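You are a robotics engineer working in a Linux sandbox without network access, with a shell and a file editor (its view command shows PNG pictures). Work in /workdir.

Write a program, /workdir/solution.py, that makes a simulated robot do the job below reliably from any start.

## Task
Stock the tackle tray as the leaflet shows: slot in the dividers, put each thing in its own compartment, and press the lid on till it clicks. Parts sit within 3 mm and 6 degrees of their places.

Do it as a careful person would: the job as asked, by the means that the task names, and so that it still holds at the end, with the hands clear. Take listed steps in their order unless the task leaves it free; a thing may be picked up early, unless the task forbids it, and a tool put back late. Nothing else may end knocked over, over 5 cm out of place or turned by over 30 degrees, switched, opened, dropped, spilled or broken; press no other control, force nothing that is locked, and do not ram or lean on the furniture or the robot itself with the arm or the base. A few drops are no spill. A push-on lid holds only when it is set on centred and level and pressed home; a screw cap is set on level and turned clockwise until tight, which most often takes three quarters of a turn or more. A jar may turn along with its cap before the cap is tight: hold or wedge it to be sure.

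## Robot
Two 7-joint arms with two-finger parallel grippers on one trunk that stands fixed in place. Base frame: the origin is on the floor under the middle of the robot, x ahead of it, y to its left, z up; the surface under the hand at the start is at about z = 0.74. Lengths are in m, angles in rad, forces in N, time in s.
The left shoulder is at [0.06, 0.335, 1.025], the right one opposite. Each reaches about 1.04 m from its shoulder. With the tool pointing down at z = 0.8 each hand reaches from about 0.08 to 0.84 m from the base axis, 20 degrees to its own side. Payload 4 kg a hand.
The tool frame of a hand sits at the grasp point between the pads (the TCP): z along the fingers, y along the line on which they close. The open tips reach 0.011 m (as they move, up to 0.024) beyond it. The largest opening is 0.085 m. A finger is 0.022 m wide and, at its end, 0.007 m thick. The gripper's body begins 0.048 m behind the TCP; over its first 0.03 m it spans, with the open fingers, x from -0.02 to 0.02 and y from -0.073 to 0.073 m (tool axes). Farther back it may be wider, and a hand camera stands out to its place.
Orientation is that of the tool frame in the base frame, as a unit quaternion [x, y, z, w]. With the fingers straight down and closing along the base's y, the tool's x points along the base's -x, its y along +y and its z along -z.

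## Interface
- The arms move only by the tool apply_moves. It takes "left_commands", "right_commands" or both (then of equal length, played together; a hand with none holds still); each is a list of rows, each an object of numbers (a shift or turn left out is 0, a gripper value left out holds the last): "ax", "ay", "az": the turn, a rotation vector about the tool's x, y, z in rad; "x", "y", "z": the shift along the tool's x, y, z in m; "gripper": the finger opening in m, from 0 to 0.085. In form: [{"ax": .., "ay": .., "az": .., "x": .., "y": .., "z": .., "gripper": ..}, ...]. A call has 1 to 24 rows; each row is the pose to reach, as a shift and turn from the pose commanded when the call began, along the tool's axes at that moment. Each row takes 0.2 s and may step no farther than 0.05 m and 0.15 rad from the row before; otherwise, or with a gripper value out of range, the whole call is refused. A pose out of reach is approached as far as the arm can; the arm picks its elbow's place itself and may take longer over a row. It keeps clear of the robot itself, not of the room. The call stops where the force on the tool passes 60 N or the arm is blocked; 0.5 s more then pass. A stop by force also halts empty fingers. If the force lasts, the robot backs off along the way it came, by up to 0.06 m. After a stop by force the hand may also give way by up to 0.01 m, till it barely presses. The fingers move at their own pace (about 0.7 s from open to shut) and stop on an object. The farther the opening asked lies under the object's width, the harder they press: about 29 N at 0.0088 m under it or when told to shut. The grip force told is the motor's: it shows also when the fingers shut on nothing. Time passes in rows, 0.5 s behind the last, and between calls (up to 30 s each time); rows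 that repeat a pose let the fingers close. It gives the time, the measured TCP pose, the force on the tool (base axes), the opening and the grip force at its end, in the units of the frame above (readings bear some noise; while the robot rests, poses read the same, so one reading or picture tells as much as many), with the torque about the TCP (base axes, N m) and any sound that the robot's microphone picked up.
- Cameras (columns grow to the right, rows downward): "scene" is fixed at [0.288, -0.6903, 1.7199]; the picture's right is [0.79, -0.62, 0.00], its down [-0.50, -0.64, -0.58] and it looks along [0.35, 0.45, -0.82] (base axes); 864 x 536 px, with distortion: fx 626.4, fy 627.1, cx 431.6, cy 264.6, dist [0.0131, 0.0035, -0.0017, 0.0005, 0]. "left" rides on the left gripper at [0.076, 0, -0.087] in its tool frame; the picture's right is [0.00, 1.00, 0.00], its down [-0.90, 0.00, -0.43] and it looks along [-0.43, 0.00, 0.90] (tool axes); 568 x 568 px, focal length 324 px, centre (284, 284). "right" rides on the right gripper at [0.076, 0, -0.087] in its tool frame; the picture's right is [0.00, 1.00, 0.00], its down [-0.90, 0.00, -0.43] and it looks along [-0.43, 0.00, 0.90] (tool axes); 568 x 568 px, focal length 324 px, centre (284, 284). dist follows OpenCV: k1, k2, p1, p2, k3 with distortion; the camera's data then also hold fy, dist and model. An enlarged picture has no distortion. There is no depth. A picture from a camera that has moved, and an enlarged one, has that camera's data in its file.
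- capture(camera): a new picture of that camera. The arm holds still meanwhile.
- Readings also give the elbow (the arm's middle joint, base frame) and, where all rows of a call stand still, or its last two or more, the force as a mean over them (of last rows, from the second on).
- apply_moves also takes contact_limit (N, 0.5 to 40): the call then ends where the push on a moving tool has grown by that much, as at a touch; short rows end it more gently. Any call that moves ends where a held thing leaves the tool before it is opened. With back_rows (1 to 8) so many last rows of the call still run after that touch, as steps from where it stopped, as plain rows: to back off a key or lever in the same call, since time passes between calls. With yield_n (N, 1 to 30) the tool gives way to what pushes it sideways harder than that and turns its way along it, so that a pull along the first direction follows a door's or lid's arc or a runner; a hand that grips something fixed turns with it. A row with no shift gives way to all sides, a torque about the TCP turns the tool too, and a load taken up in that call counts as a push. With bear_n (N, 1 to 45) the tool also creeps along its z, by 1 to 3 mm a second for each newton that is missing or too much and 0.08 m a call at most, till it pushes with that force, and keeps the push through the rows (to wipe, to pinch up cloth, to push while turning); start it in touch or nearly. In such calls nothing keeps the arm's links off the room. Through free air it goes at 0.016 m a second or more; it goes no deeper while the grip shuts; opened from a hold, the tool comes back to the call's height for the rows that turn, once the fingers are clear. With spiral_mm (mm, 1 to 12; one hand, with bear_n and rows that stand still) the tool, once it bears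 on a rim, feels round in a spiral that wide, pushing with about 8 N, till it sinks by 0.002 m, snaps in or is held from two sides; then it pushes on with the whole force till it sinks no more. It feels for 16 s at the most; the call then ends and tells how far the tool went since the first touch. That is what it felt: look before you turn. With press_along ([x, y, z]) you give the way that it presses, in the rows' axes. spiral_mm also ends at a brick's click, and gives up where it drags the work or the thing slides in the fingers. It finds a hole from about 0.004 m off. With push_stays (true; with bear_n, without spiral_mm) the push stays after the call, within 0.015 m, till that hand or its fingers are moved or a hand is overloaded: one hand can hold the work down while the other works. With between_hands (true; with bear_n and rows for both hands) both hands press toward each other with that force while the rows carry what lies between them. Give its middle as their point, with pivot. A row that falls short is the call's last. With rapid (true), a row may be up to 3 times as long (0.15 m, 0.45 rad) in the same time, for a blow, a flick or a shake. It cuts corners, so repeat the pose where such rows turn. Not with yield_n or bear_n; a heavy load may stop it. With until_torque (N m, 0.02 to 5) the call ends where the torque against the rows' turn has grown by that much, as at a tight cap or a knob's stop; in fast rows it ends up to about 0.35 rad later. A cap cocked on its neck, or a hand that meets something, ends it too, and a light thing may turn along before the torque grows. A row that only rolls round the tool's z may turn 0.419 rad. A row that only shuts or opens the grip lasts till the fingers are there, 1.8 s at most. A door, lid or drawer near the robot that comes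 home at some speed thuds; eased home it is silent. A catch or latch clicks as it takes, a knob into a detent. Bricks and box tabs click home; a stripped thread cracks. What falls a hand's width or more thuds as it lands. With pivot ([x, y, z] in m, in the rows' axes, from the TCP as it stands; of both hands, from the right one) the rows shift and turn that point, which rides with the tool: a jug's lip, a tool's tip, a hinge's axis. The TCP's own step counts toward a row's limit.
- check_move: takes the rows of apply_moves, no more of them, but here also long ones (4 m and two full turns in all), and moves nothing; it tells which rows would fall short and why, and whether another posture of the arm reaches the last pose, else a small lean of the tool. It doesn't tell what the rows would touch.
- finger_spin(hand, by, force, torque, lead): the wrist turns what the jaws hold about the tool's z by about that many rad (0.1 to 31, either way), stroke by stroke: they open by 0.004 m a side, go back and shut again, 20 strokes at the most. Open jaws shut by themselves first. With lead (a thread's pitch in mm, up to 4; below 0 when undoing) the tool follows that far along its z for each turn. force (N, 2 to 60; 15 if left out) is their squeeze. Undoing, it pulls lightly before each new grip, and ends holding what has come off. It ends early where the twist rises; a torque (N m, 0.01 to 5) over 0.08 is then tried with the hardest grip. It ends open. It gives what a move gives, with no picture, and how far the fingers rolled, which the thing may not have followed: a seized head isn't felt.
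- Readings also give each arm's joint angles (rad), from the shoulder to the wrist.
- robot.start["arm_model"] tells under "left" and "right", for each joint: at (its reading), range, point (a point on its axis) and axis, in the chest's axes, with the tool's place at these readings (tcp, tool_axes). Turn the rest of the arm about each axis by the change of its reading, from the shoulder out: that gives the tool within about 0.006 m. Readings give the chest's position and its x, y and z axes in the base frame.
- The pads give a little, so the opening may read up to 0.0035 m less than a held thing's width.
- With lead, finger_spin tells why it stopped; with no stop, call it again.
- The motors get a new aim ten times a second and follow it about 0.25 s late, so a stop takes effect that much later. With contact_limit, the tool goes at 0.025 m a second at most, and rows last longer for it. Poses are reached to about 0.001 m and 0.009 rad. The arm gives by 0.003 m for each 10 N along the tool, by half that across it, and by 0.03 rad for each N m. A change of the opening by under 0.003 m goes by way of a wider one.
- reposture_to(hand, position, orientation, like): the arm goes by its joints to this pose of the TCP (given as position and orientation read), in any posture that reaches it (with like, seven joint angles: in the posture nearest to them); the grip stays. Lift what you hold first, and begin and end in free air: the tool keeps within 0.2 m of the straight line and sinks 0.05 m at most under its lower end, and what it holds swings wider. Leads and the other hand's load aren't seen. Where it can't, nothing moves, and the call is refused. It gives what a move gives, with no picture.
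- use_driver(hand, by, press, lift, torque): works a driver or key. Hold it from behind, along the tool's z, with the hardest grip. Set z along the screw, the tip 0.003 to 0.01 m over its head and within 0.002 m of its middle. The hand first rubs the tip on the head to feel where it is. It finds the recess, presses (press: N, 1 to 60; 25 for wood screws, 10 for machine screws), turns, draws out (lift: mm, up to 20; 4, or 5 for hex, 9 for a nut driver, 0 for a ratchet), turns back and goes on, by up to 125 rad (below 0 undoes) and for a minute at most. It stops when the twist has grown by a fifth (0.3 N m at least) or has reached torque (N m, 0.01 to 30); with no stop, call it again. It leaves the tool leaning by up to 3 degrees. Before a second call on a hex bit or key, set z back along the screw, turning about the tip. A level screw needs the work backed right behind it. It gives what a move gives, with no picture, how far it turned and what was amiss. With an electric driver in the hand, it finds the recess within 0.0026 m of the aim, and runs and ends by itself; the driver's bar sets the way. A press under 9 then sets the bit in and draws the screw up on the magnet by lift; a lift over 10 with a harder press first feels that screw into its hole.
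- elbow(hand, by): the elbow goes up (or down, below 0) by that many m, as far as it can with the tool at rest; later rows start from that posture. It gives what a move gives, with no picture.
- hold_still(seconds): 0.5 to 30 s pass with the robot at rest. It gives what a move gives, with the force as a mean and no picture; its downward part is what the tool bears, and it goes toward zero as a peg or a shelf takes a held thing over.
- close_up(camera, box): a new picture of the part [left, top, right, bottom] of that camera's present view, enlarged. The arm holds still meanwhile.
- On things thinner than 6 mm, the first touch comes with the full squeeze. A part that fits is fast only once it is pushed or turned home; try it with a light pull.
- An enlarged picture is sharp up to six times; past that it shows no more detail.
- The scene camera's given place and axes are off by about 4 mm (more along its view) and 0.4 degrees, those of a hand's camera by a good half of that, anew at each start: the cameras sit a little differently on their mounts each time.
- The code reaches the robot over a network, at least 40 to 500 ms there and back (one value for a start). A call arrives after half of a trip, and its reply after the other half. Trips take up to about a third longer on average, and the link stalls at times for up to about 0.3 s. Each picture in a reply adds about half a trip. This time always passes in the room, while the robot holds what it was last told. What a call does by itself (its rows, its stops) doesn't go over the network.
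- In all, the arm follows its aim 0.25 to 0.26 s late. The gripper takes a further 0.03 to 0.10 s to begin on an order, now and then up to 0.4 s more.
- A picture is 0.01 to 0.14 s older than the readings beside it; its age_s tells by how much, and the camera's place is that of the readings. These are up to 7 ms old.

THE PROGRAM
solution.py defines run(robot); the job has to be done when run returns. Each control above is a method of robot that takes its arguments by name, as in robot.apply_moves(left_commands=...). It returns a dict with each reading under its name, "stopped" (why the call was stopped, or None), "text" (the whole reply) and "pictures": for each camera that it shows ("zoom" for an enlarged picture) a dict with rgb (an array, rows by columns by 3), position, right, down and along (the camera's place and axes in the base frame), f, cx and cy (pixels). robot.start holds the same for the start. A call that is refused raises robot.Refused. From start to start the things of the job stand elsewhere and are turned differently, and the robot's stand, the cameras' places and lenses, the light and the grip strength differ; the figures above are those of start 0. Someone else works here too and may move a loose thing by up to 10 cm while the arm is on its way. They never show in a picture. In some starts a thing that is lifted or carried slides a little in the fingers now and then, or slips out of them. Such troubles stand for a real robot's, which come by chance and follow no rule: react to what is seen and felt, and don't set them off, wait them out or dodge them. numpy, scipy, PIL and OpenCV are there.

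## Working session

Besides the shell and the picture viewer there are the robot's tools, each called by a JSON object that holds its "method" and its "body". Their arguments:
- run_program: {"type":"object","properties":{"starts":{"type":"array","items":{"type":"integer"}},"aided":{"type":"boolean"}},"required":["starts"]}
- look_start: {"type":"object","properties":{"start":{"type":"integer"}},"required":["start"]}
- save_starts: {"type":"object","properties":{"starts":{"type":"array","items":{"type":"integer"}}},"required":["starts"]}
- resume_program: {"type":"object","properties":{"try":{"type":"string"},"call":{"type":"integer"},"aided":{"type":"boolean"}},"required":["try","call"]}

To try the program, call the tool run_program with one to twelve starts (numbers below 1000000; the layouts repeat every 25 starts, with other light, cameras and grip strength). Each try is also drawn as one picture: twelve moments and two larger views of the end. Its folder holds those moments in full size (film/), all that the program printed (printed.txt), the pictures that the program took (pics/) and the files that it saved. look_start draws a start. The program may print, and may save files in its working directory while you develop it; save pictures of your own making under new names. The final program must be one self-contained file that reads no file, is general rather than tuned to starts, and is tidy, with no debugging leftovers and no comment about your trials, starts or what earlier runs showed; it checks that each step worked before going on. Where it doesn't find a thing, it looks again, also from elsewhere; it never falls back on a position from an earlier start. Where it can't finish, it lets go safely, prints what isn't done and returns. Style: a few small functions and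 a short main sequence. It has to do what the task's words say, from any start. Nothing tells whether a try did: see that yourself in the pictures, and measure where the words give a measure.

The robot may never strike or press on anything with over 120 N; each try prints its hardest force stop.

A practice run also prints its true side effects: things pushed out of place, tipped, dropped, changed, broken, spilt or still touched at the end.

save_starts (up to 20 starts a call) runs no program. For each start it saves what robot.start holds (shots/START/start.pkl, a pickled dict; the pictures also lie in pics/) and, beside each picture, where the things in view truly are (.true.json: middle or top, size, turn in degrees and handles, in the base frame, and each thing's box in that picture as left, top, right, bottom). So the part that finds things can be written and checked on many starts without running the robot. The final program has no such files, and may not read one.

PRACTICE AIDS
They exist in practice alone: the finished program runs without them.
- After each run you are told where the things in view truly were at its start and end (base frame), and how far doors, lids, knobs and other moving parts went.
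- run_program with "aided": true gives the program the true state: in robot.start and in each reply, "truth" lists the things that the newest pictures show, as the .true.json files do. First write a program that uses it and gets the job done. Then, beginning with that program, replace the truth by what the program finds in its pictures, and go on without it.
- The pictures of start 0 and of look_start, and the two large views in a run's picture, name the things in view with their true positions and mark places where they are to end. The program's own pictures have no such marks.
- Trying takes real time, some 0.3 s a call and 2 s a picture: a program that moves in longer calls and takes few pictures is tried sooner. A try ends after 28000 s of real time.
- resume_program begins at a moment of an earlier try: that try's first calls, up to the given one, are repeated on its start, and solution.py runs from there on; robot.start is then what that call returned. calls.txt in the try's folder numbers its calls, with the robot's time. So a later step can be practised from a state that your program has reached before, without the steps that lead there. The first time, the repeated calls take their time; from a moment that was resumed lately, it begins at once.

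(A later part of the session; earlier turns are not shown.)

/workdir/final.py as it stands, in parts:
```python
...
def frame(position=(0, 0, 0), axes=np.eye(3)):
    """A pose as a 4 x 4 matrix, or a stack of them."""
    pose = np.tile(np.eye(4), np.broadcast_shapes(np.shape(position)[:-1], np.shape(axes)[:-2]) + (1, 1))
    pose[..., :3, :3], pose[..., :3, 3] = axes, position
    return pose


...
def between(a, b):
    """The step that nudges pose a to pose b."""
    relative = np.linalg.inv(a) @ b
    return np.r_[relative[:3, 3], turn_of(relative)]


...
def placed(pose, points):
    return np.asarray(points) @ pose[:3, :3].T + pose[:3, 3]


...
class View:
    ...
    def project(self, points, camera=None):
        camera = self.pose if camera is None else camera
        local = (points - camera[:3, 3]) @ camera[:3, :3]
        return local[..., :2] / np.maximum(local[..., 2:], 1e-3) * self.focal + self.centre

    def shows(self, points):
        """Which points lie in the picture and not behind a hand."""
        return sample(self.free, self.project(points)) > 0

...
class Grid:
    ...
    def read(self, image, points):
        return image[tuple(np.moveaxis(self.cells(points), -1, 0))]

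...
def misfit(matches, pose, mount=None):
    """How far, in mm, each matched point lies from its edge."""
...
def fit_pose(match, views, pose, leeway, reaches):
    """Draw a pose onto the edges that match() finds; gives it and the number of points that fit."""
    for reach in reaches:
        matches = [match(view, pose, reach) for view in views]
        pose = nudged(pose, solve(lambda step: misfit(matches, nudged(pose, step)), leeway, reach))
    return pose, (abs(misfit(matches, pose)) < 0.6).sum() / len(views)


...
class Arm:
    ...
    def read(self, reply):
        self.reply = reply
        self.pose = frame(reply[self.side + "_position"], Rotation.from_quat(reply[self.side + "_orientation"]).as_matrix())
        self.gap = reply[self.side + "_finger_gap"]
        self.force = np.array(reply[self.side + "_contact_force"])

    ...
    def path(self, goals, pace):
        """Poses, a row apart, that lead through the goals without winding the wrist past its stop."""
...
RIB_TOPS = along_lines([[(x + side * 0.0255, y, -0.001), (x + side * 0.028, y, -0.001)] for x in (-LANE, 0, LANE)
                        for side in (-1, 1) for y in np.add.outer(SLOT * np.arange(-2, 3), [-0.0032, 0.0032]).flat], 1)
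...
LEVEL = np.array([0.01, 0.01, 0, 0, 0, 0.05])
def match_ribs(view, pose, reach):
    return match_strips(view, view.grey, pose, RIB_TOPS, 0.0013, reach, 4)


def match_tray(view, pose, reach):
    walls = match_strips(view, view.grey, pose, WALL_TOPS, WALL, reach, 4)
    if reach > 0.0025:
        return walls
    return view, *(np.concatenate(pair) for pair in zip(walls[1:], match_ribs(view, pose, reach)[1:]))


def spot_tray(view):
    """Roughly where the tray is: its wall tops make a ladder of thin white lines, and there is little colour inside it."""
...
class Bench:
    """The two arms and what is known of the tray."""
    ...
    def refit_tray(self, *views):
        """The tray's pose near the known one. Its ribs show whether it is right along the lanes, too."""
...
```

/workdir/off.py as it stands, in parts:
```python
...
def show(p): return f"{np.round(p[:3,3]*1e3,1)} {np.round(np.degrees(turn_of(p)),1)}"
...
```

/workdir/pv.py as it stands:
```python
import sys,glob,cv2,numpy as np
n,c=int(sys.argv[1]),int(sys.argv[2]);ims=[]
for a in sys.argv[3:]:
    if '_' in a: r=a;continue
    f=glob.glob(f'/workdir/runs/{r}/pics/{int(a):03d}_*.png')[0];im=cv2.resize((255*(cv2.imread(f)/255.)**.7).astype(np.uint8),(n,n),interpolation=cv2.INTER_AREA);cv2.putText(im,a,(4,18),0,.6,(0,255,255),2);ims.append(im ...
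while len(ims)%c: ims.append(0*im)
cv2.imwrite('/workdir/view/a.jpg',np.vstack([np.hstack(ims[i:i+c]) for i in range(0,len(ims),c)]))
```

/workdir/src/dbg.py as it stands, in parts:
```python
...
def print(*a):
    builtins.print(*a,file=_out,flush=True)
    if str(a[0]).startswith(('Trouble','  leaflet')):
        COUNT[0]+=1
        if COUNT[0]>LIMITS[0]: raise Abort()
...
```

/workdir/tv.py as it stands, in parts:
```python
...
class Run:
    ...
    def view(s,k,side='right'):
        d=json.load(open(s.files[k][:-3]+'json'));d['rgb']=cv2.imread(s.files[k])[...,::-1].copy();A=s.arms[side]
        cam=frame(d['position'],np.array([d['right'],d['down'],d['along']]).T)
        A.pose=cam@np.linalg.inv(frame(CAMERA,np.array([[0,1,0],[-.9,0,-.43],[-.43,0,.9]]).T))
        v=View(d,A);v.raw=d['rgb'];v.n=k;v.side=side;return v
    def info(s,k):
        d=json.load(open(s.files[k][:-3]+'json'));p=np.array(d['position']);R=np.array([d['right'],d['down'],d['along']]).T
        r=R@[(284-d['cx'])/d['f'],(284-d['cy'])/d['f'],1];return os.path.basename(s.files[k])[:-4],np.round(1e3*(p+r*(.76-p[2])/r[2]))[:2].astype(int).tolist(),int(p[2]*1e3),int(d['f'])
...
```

View /workdir/view/a.jpg

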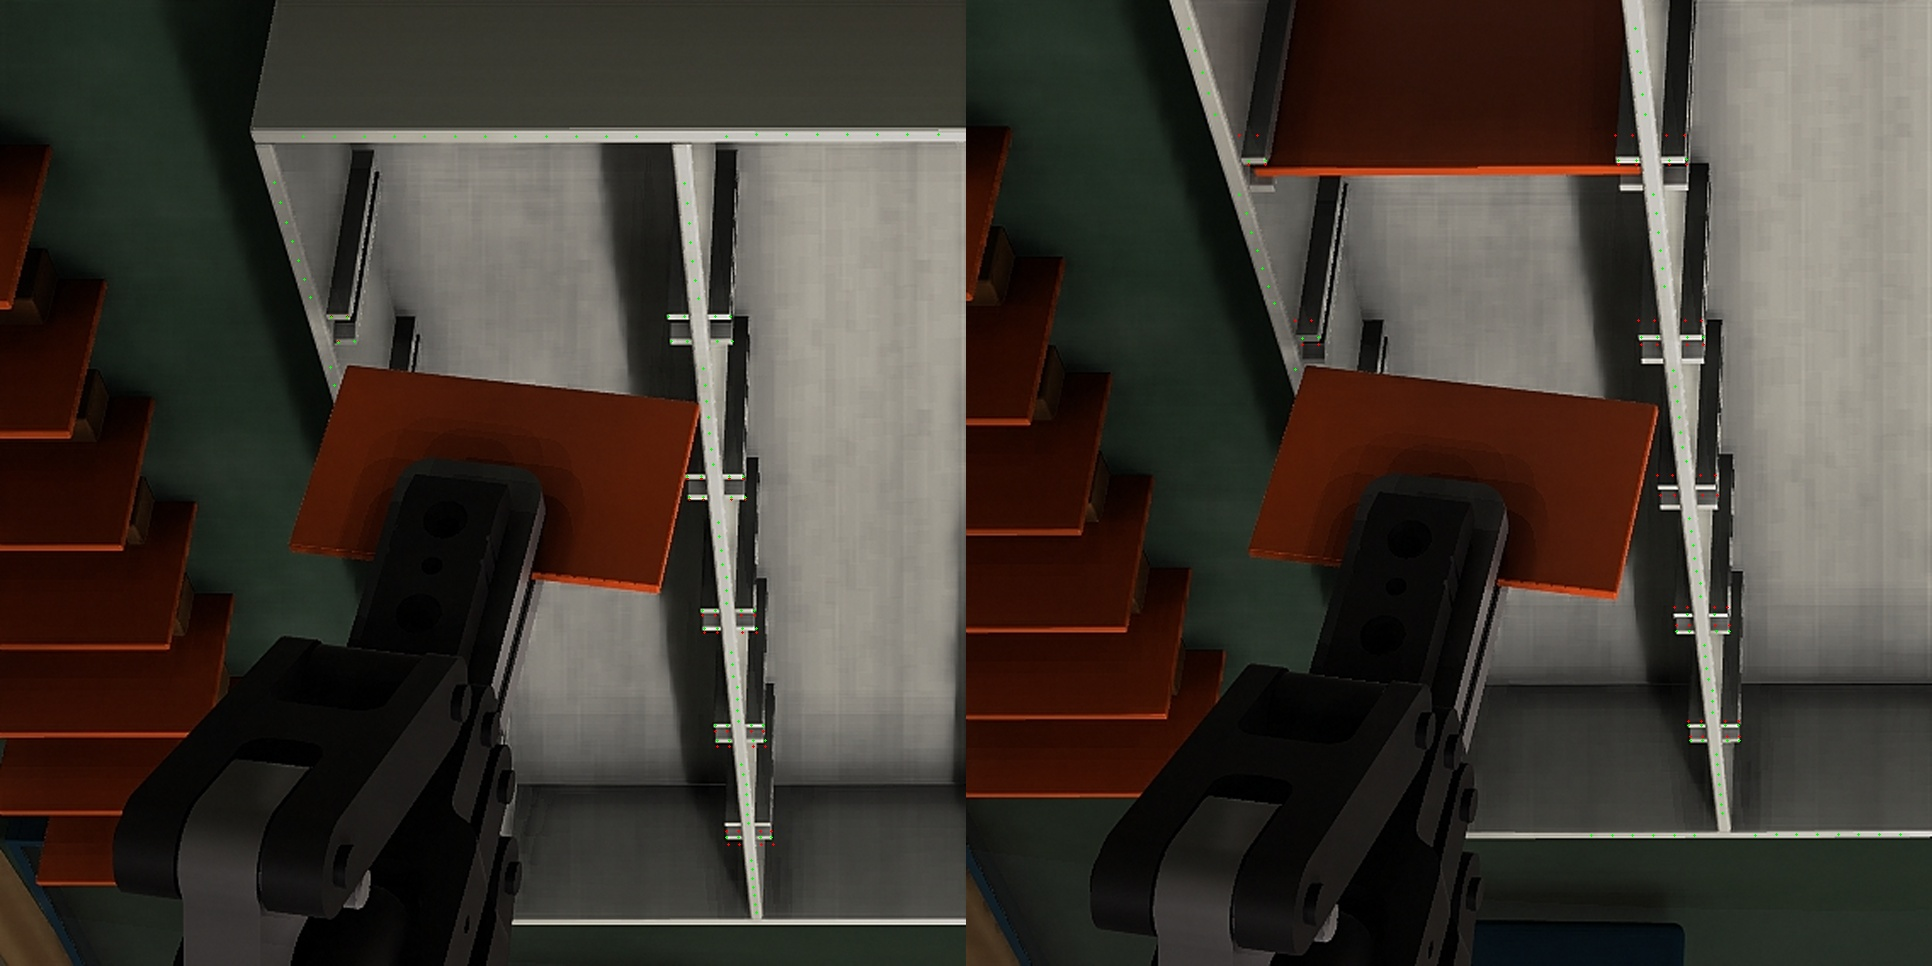

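```bash
cd /workdir && cat > t50.py <<'E'
from tv import *
from multiprocessing import Pool
def job(run):
    R=Run(run);off.print=lambda *a:None;out=[]
    A=R.arms['left'];out.append(f"{run} L {(A.mount*[1e3,1e3,1e3,57.3,57.3,57.3]).round(2)} R {(R.arms['right'].mount*[1e3,1e3,1e3,57.3,57.3,57.3]).round(2)}")
    s=''
    for k in R.keys[5:9]:
        v=R.view(k,'left');p,n=fit_pose(match_tray,[v],R.tray,[.01]*3+[.02]*3,(.002,.001));s+=f' {int(n)}/{int((abs(misfit([match_tray(v,R.tray,.001)],R.tray))<.6).sum())} {(between(R.tray,p)*[1e3,1e3,1e3,57.3,57.3,57.3]).round(1)}'
    out.append('    '+s)
    return '\n'.join(out)
print('\n'.join(Pool(2).map(job,[os.path.basename(r) for r in sorted(glob.glob('runs/053_*'))])))
E
python t50.py; python pv.py 480 4 053_start312 24 27 29 32
```

```text
053_start303 L [ 1.23  0.74  4.83 -0.04  0.21 -0.1 ] R [1.02 0.67 1.43 0.24 0.13 0.09]
     174/170 [ 0.5 -0.2  0.   0.1 -0.   0. ] 171/172 [ 0.3  0.1  0.1  0.  -0.1  0. ] 186/186 [ 0.1 -0.2  0.1  0.1  0.1  0.1] 159/159 [ 0.3 -0.4 -0.1  0.1 -0.   0. ]
053_start304 L [-0.37 -1.54 -1.63  0.34  0.12 -0.15] R [-1.13  1.53  0.04 -0.17 -0.24 -0.13]
     200/186 [ 0.3 -0.4 -0.1 -0.1 -0.3  0.3] 176/175 [ 0.   0.3 -0.5 -0.2  0.   0.1] 199/193 [-0.2 -0.4 -0.1 -0.  -0.   0.1] 190/173 [-0.  -0.5  0.1  0.  -0.   0.2]
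053_start305 L [ 0.03  1.46 -0.92  0.12  0.17  0.02] R [ 0.3  -0.21  2.87  0.22 -0.03 -0.07]
     180/96 [ 0.9  0.2  0.2  0.2 -0.   0.1] 163/87 [ 0.8  0.4 -0.2 -0.1 -0.   0.1] 195/192 [ 0.3  0.1 -0.1  0.   0.1  0.1] 164/95 [ 0.9 -0.  -0.1  0.1  0.1  0.1]
053_start306 L [ 1.1   0.93  1.77  0.2   0.08 -0.17] R [ 0.89 -2.76 -2.3  -0.13  0.23 -0.16]
     174/113 [-0.6 -0.1  0.2  0.1 -0.   0. ] 170/84 [-0.7  0.3 -0.2 -0.1 -0.   0.1] 189/87 [-0.8 -0.2 -0.1  0.1  0.   0. ] 171/84 [-0.7 -0.3  0.1 -0.   0.   0. ]
053_start307 L [-1.47  0.03  1.33  0.09 -0.02  0.18] R [ 2.5   0.22 -1.36  0.16  0.01 -0.14]
     179/169 [-0.2  0.5  0.   0.1 -0.2  0. ] 173/81 [-0.2  0.8  0.1  0.1 -0.1  0.1] 189/190 [-0.2  0.3 -0.1  0.1  0.1 -0. ] 163/149 [-0.2  0.4 -0.   0.1 -0.   0. ]
053_start308 L [0.95 0.08 0.85 0.1  0.1  0.23] R [-3.03  0.4  -0.44  0.01  0.33  0.17]
     190/113 [-0.   0.8  0.   0.1 -0.2  0.1] 168/75 [-0.1  1.1 -0.1 -0.2 -0.   0.1] 190/83 [-0.   1.1 -0.   0.1  0.1  0.1] 167/153 [-0.2  0.4 -0.3  0.1  0.1  0.1]
053_start309 L [ 0.63  1.04  1.46 -0.01  0.39  0.05] R [ 1.8   1.64 -1.49 -0.24  0.22 -0.11]
     193/177 [-0.2  0.5 -0.   0.1 -0.1 -0. ] 174/80 [-0.2  1.  -0.1 -0.1  0.1 -0.1] 185/155 [-0.3  0.5 -0.1  0.1  0.1 -0.1] 184/179 [-0.3  0.4  0.   0.2  0.1 -0. ]
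053_start310 L [-0.45  1.73 -3.01  0.02  0.22 -0.3 ] R [-1.06  0.01 -2.21  0.22 -0.19 -0.05]
     183/150 [-0.5 -0.   0.  -0.  -0.3  0. ] 179/146 [-0.6  0.2 -0.1 -0.  -0.1  0. ] 197/170 [-0.5 -0.  -0.   0.   0.   0. ] 163/125 [-0.6 -0.1 -0.2  0.2 -0.   0. ]
053_start311 L [0.49 0.81 2.8  0.09 0.02 0.14] R [-1.51 -1.61  6.66  0.11  0.18  0.01]
     187/165 [-0.5  0.4  0.1  0.1 -0.  -0.1] 166/7 [-0.6  1.2  0.1 -0.1 -0.  -0. ] 188/93 [-0.6  0.6  0.   0.   0.1 -0.1] 163/104 [-0.7  0.2 -0.3  0.   0.1 -0.1]
053_start312 L [-0.98  0.22  3.73  0.08  0.    0.05] R [-1.43  0.46  1.09  0.02  0.33 -0.25]
     175/93 [ 0.7  0.   0.1  0.3 -0.3 -0. ] 170/98 [ 0.7  0.3  0.1 -0.1 -0.1 -0. ] 188/101 [ 0.8  0.2 -0.2 -0.   0.  -0.1] 161/28 [ 0.6 -0.8 -0.3  0.   0.3 -0. ]
053_start313 L [ 0.63  2.45 -0.93  0.04 -0.22  0.12] R [ 0.18  1.2   4.25 -0.15  0.11  0.06]
     176/176 [ 0.2 -0.3 -0.1  0.  -0.2  0.1] 179/179 [ 0.1  0.1  0.  -0.1 -0.1  0.1] 190/191 [-0.3 -0.4  0.   0.1  0.1  0.1] 163/155 [ 0.2 -0.5 -0.2  0.2  0.   0.1]
053_start314 L [ 1.09  0.67 -2.95 -0.25  0.17 -0.23] R [ 0.01 -0.19  3.06  0.01 -0.2   0.37]
     191/178 [ 0.1  0.2 -0.1  0.  -0.1  0.3] 182/99 [ 0.   0.7  0.  -0.1  0.   0.3] 196/162 [ 0.   0.2 -0.   0.1  0.1  0.3] 177/154 [ 0.1  0.2 -0.1  0.1  0.   0.4]
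```

View /workdir/view/a.jpg

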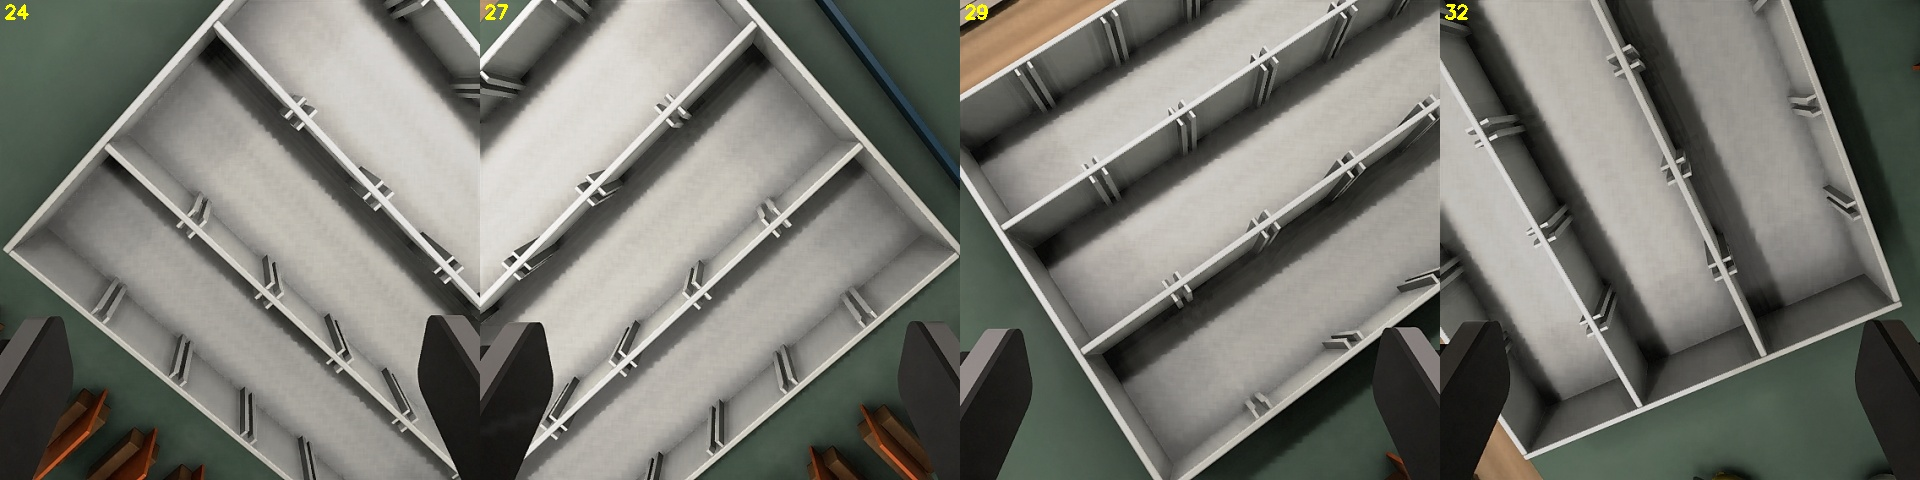

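```bash
cd /workdir && cat > t51.py <<'E'
from tv import *
from multiprocessing import Pool
def refit(tray0,views,lee):
    fits=[]
    for shift in sorted(0.003 * np.arange(-3, 4), key=abs):
        tray,_=fit_pose(match_tray,views,tray0@frame(shift*Y),lee,(.006,.002,.001))
        ribs=misfit([match_ribs(v,tray,.001) for v in views],tray)
        share=(abs(ribs)<.6).sum()/max(8,sum(v.shows(placed(tray,RIB_TOPS[0])).sum() for v in views))
        fits.append((share,tray))
        if share>.75: break
    return max(fits,key=lambda f:f[0])
LEES=[LEVEL,[.01,.01,.003,0,0,.05],[.01,.01,.002,.004,.004,.05]]
def job(run):
    R=Run(run);off.print=lambda *a:None;out=[];B=Bench.__new__(Bench);B.tray=R.tray
    K=R.keys
    for a,b,c in zip(K,K[1:],K[2:]):
        ia,ib,ic=map(R.info,(a,b,c))
        if 'zoom' in ia[0] or 'zoom' not in ib[0] or 'zoom' not in ic[0] or c-a>3 or not 1020<ic[2]<1050: continue
        side=ia[0].split('_')[1];other='left' if side=='right' else 'right';A=R.arms[side];A.gap=.002 if ib[3]>700 else .025
        try: B.tray=B.refit_tray(R.view(a,side))
        except Trouble: out.append((run,a,None));continue
        O=R.arms[other].other;R.arms[other].other=A;v=R.view(c,other);R.arms[other].other=O;A.gap=.085
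        res=[refit(B.tray,[v],l) for l in LEES];tcp=A.pose[:3,3]-.02*Z
        # where the held thing would be seen, in mm
        px=[v.project(tcp,B.tray@np.linalg.inv(t)@v.pose)*1e3*np.linalg.norm(tcp-v.pose[:3,3])/v.focal for s,t in res]
        out.append((run,c,[s for s,t in res],[between(B.tray,t)*[1e3,1e3,1e3,57.3,57.3,57.3] for s,t in res],np.array(px)-px[2],other))
    return out
O=sum(Pool(2).map(job,[os.path.basename(r) for r in sorted(glob.glob('runs/053_*'))]+['050_start293']),[])
for run in sorted({o[0] for o in O}):
    L=[o for o in O if o[0]==run and o[2] is not None];S=np.array([o[2] for o in L]);P=np.array([o[4] for o in L])
    print(run[-3:],len(L),'own fails',[o[1] for o in O if o[0]==run and o[2] is None],'min',S.min(0),'med',np.median(S,0),'z4',np.median([o[3][1][2] for o in L]).round(1),'6dof',np.median([o[3][2] for o in L],0).round(1),'sd',np.std([o[3][2] for o in L if o[5]=='left'],0).round(1),'px max',abs(P).max((0,2)),'med',np.median(abs(P).max(2),0))
pickle.dump(O,open('t51.pkl','wb'))
E
time python t51.py
```

```text
293 21 own fails [] min [0.86 0.86 0.86] med [0.97 0.97 0.97] z4 -1.5 6dof [ 0.4  0.3 -0.9  0.1 -0.1  0.1] sd [0.3 0.7 0.4 0.1 0.1 0.1] px max [0.33 0.19 0.  ] med [0.12 0.1  0.  ]
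303 22 own fails [] min [0.77 0.77 0.77] med [0.98 0.98 0.98] z4 0.2 6dof [-0.  -0.9 -0.  -0.1  0.1 -0. ] sd [0.2 0.7 0.4 0.1 0.  0. ] px max [0.22 0.2  0.  ] med [0.09 0.08 0.  ]
304 21 own fails [] min [0.61 0.64 0.62] med [0.92 0.93 0.92] z4 -1.5 6dof [ 1.4 -0.1 -0.8  0.2 -0.1  0.2] sd [0.2 0.8 0.4 0.1 0.1 0. ] px max [0.43 0.3  0.  ] med [0.16 0.09 0.  ]
305 21 own fails [] min [0.73 0.73 0.73] med [0.96 0.97 0.96] z4 -1.0 6dof [ 0.2 -0.1 -0.6  0.1  0.2  0. ] sd [0.2 0.6 0.3 0.1 0.  0. ] px max [0.24 0.28 0.  ] med [0.13 0.09 0.  ]
306 21 own fails [] min [0.73 0.77 0.77] med [0.95 0.97 0.97] z4 -1.4 6dof [-1.6 -0.4 -0.8  0.1  0.1 -0.1] sd [0.2 0.6 0.4 0.1 0.1 0. ] px max [0.27 0.29 0.  ] med [0.14 0.08 0.  ]
307 18 own fails [] min [0.83 0.83 0.82] med [0.97 0.97 0.97] z4 -0.9 6dof [ 0.   0.7 -0.3  0.1 -0.   0. ] sd [0.2 0.7 0.4 0.1 0.1 0.1] px max [0.22 0.27 0.  ] med [0.09 0.09 0.  ]
308 22 own fails [] min [0.66 0.76 0.75] med [0.94 0.97 1.  ] z4 -1.9 6dof [ 0.3  1.  -1.1  0.2 -0.   0.1] sd [0.2 0.7 0.4 0.1 0.  0.1] px max [0.4  0.37 0.  ] med [0.15 0.11 0.  ]
309 21 own fails [] min [0.79 0.79 0.79] med [0.95 0.96 0.95] z4 -1.0 6dof [ 0.5  1.2 -0.3  0.2 -0.   0. ] sd [0.2 0.8 0.5 0.1 0.1 0.1] px max [0.23 0.31 0.  ] med [0.09 0.11 0.  ]
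310 21 own fails [] min [0.79 0.79 0.79] med [0.92 0.94 0.94] z4 -0.5 6dof [-0.1  0.  -0.1  0.1 -0.1  0. ] sd [0.2 0.7 0.4 0.1 0.  0.1] px max [0.18 0.15 0.  ] med [0.08 0.08 0.  ]
311 21 own fails [] min [0.79 0.79 0.79] med [0.97 0.98 0.98] z4 -1.5 6dof [-1.2  0.  -0.7  0.1  0.1 -0.2] sd [0.2 0.6 0.3 0.1 0.  0. ] px max [0.3  0.23 0.  ] med [0.15 0.11 0.  ]
312 10 own fails [] min [0.   0.9  0.96] med [0.18 0.92 0.98] z4 -5.0 6dof [ 0.2  0.3 -2.3  0.4  0.1 -0.1] sd [0.2 0.6 0.3 0.  0.  0. ] px max [2.51 0.71 0.  ] med [2.09 0.6  0.  ]
313 23 own fails [] min [0.78 0.79 0.79] med [0.96 0.96 0.96] z4 -0.4 6dof [ 0.4 -0.3  0.   0.   0.   0. ] sd [0.2 1.  0.5 0.1 0.  0.1] px max [0.25 0.26 0.  ] med [0.05 0.05 0.  ]
314 20 own fails [339] min [0.77 0.77 0.77] med [0.95 0.95 0.95] z4 -1.0 6dof [ 0.4 -0.5 -0.5  0.1 -0.   0.3] sd [0.5 1.  0.5 0.1 0.  0. ] px max [0.24 0.26 0.  ] med [0.08 0.07 0.  ]
real	0m26.922s
user	0m46.330s
sys	0m1.144s
```

```bash
cd /workdir && cat > t52.py <<'E'
from tv import *
exec(open('t51.py').read().split('LEES=')[0])
LEES=[LEVEL,[.01,.01,.003,0,0,.05],[.01,.01,.002,.004,.004,.05],[.01,.01,.01,.03,.03,.05]]
for run in ('053_start314','050_start293'):
  R=Run(run);off.print=lambda *a:None;K=R.keys;B=Bench.__new__(Bench)
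  for i,k in enumerate(K):
    n,xy,z,f=R.info(k)
    if i and 'right' in n and z>1125 and abs(xy[0]-650)<15 and abs(xy[1]+200)<15:
        print(run,[R.info(j) for j in K[i-3:i+2]])
        B.tray=spot_tray(R.view(k));s,t=refit(B.tray,[R.view(K[i+1])],LEVEL);print('  after',s,show(t))
        for vs in ([K[i-2]],[K[i-1]],K[i-2:i]):
            print('  ',vs,[(round(float(s),2),(between(t,p)*[1e3,1e3,1e3,57.3,57.3,57.3]).round(1).tolist()) for s,p in (refit(t,[R.view(j) for j in vs],l) for l in LEES)])
E
python t52.py
```

```text
053_start314 [('193_right', [623, -273], 924, 323), ('196_right', [513, -230], 1005, 323), ('198_zoom', [515, -319], 921, 1094), ('208_right', [652, -200], 1138, 323), ('210_right', [682, -229], 1035, 323)]
  after 1.0 [ 689.1 -229.   790. ] [ 0.   0.  -0.4]
   [196] [(0.85, [0.7, -1.1, 0.0, 0.0, 0.0, -0.1]), (0.85, [0.8, -1.2, -0.1, 0.0, 0.0, -0.1]), (0.87, [0.7, -1.2, -0.2, 0.2, 0.2, -0.1]), (0.87, [0.7, -1.2, -0.2, 0.2, 0.2, -0.1])]
   [198] [(0.0, [-0.0, 0.0, 0.0, 0.0, 0.0, 0.0]), (0.0, [-0.0, 0.0, 0.0, 0.0, 0.0, 0.0]), (0.0, [-0.0, 0.0, 0.0, 0.0, 0.0, 0.0]), (0.0, [-0.0, 0.0, 0.0, 0.0, 0.0, 0.0])]
   [196, 198] [(0.85, [0.7, -1.1, 0.0, 0.0, 0.0, -0.1]), (0.85, [0.8, -1.2, -0.1, 0.0, 0.0, -0.1]), (0.87, [0.7, -1.2, -0.2, 0.2, 0.2, -0.1]), (0.87, [0.7, -1.2, -0.2, 0.2, 0.2, -0.1])]
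053_start314 [('485_zoom', [617, -293], 1041, 1642), ('496_zoom', [631, -205], 960, 1121), ('499_zoom', [630, -207], 958, 1108), ('503_right', [653, -200], 1138, 323), ('505_right', [682, -228], 1034, 323)]
  after 1.0 [ 690.3 -229.6  790. ] [ 0.  0. -0.]
   [496] [(1.0, [-0.1, 0.2, 0.0, 0.0, 0.0, -0.0]), (1.0, [-0.1, 0.1, 0.5, 0.0, 0.0, -0.0]), (1.0, [-0.1, 0.1, 0.5, 0.0, -0.1, -0.0]), (1.0, [-0.2, 0.0, 0.6, 0.1, -0.2, -0.1])]
   [499] [(1.0, [0.8, -0.8, 0.0, 0.0, 0.0, -0.0]), (1.0, [0.8, -0.7, 0.3, 0.0, 0.0, -0.0]), (1.0, [0.8, -0.7, 0.3, 0.0, -0.0, -0.0]), (1.0, [0.8, -0.7, 0.3, 0.1, -0.0, -0.0])]
   [496, 499] [(0.44, [0.0, -1.1, 0.0, 0.0, 0.0, -0.6]), (0.85, [0.1, -0.4, 1.4, 0.0, 0.0, -0.1]), (0.85, [0.0, -0.4, 1.4, 0.1, -0.0, -0.1]), (0.88, [0.1, -0.6, 0.8, 0.9, 0.4, -0.3])]
053_start314 [('563_zoom', [616, -190], 1034, 1352), ('571_zoom', [630, -114], 959, 1033), ('574_zoom', [630, -119], 958, 1033), ('578_right', [652, -201], 1139, 323), ('580_right', [683, -229], 1037, 323)]
  after 1.0 [ 690.3 -229.1  790. ] [ 0.   0.  -0.1]
   [571] [(1.0, [-0.7, 0.2, 0.0, 0.0, 0.0, -0.0]), (1.0, [-0.7, 0.0, 0.6, 0.0, 0.0, 0.0]), (1.0, [-0.7, 0.0, 0.4, 0.1, -0.1, 0.0]), (1.0, [-0.8, -0.0, 0.3, 0.3, -0.3, -0.0])]
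   [574] [(1.0, [0.5, -1.0, 0.0, 0.0, 0.0, -0.1]), (1.0, [0.6, -0.8, 0.7, 0.0, 0.0, -0.1]), (1.0, [0.6, -0.8, 1.0, -0.2, -0.0, -0.1]), (1.0, [0.6, -0.9, 2.1, -0.9, -0.1, -0.0])]
   [571, 574] [(0.25, [-0.7, -0.7, 0.0, 0.0, 0.0, 0.0]), (0.75, [-0.5, -0.4, 1.7, 0.0, 0.0, -0.0]), (0.75, [-0.6, -0.4, 1.5, 0.1, -0.1, -0.0]), (0.75, [-0.7, -0.5, 1.2, 0.3, -0.3, -0.0])]
053_start314 [('580_right', [683, -229], 1037, 323), ('583_zoom', [629, -120], 958, 1033), ('587_zoom', [630, -114], 959, 1033), ('591_right', [653, -202], 1139, 323), ('593_right', [685, -230], 1036, 323)]
  after 1.0 [ 690.3 -228.8  790. ] [ 0.   0.  -0.1]
   [583] [(1.0, [0.1, -1.2, 0.0, 0.0, 0.0, -0.1]), (1.0, [0.1, -1.0, 0.8, 0.0, 0.0, -0.1]), (1.0, [0.1, -1.0, 1.1, -0.2, -0.0, -0.1]), (1.0, [0.2, -1.1, 2.1, -0.8, 0.0, -0.1])]
   [587] [(1.0, [-0.5, 0.1, 0.0, 0.0, 0.0, 0.0]), (1.0, [-0.5, -0.3, 1.1, 0.0, 0.0, -0.0]), (1.0, [-0.5, -0.4, 0.8, 0.1, -0.1, -0.0]), (1.0, [-0.6, -0.4, 0.7, 0.3, -0.3, -0.0])]
   [583, 587] [(0.42, [-0.5, -1.1, 0.0, 0.0, 0.0, -0.1]), (0.92, [-0.3, -0.6, 1.8, 0.0, 0.0, -0.0]), (0.92, [-0.3, -0.7, 1.7, 0.1, -0.1, -0.0]), (0.92, [-0.3, -0.7, 1.7, 0.1, -0.1, -0.0])]
053_start314 [('838_zoom', [750, -160], 958, 643), ('846_zoom', [748, -162], 957, 638), ('849_zoom', [750, -161], 955, 638), ('853_right', [654, -202], 1137, 323), ('855_right', [684, -229], 1034, 323)]
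  after 1.0 [ 690.2 -228.8  790. ] [0.  0.  0.9]
   [846] [(0.97, [0.2, -0.5, 0.0, 0.0, 0.0, -0.1]), (1.0, [0.1, -0.2, 0.7, 0.0, 0.0, -0.1]), (1.0, [0.1, -0.2, 0.7, 0.2, 0.1, -0.1]), (1.0, [0.1, -0.2, 0.7, 0.2, 0.1, -0.1])]
   [849] [(1.0, [-0.8, 0.6, 0.0, 0.0, 0.0, -0.0]), (1.0, [-0.8, 0.5, 0.3, 0.0, 0.0, -0.0]), (1.0, [-0.8, 0.5, 0.0, 0.1, -0.1, -0.0]), (1.0, [-0.8, 0.5, -0.0, 0.1, -0.2, -0.0])]
   [846, 849] [(0.44, [0.1, -0.0, 0.0, 0.0, 0.0, 0.4]), (0.78, [0.1, -0.1, 1.0, 0.0, 0.0, -0.0]), (0.78, [0.1, -0.2, 0.7, 0.2, -0.1, -0.0]), (0.78, [0.1, -0.2, 0.7, 0.2, -0.1, -0.0])]
053_start314 [('855_right', [684, -229], 1034, 323), ('858_zoom', [751, -160], 955, 634), ('861_zoom', [751, -158], 956, 643), ('866_right', [652, -203], 1135, 323), ('868_right', [684, -231], 1033, 323)]
  after 1.0 [ 690.2 -228.7  790. ] [0.  0.  0.9]
   [858] [(0.97, [0.2, -0.7, 0.0, 0.0, 0.0, -0.1]), (1.0, [0.2, -0.4, 0.6, 0.0, 0.0, -0.1]), (1.0, [0.2, -0.4, 0.6, 0.2, 0.1, -0.1]), (1.0, [0.2, -0.4, 0.6, 0.2, 0.1, -0.1])]
   [861] [(1.0, [-0.9, 0.5, 0.0, 0.0, 0.0, -0.0]), (1.0, [-0.9, 0.4, 0.3, 0.0, 0.0, 0.0]), (1.0, [-0.9, 0.4, 0.0, 0.1, -0.1, -0.0]), (1.0, [-0.9, 0.4, -0.0, 0.1, -0.1, -0.0])]
   [858, 861] [(0.42, [0.2, 0.5, 0.0, 0.0, 0.0, -0.0]), (0.78, [0.2, -0.2, 1.1, 0.0, 0.0, 0.0]), (0.74, [0.2, -0.3, 0.7, 0.3, -0.0, 0.0]), (0.64, [0.2, -0.4, 0.6, 0.3, -0.1, -0.0])]
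050_start293 [('254_zoom', [443, 56], 951, 1033), ('259_right', [452, 56], 916, 323), ('265_right', [624, -341], 930, 323), ('274_right', [650, -201], 1139, 323), ('276_right', [679, -233], 1035, 323)]
  after 1.0 [ 686.6 -230.9  790. ] [0.  0.  0.4]
   [259] [(0.0, [0.0, 0.0, 0.0, 0.0, 0.0, -0.0]), (0.0, [0.0, 0.0, 0.0, 0.0, 0.0, -0.0]), (0.0, [0.0, 0.0, 0.0, 0.0, 0.0, -0.0]), (0.0, [0.0, 0.0, 0.0, 0.0, 0.0, -0.0])]
   [265] [(0.17, [0.1, -5.6, 0.0, 0.0, 0.0, -0.0]), (0.4, [0.1, -0.2, 0.9, 0.0, 0.0, -0.1]), (0.38, [0.1, 0.0, 0.7, 0.3, 0.2, 0.0]), (0.38, [0.1, 0.0, 0.7, 0.3, 0.2, 0.0])]
   [259, 265] [(0.17, [0.1, -5.6, 0.0, 0.0, 0.0, -0.0]), (0.4, [0.1, -0.2, 0.9, 0.0, 0.0, -0.1]), (0.38, [0.1, 0.0, 0.7, 0.3, 0.2, 0.0]), (0.38, [0.1, 0.0, 0.7, 0.3, 0.2, 0.0])]
```

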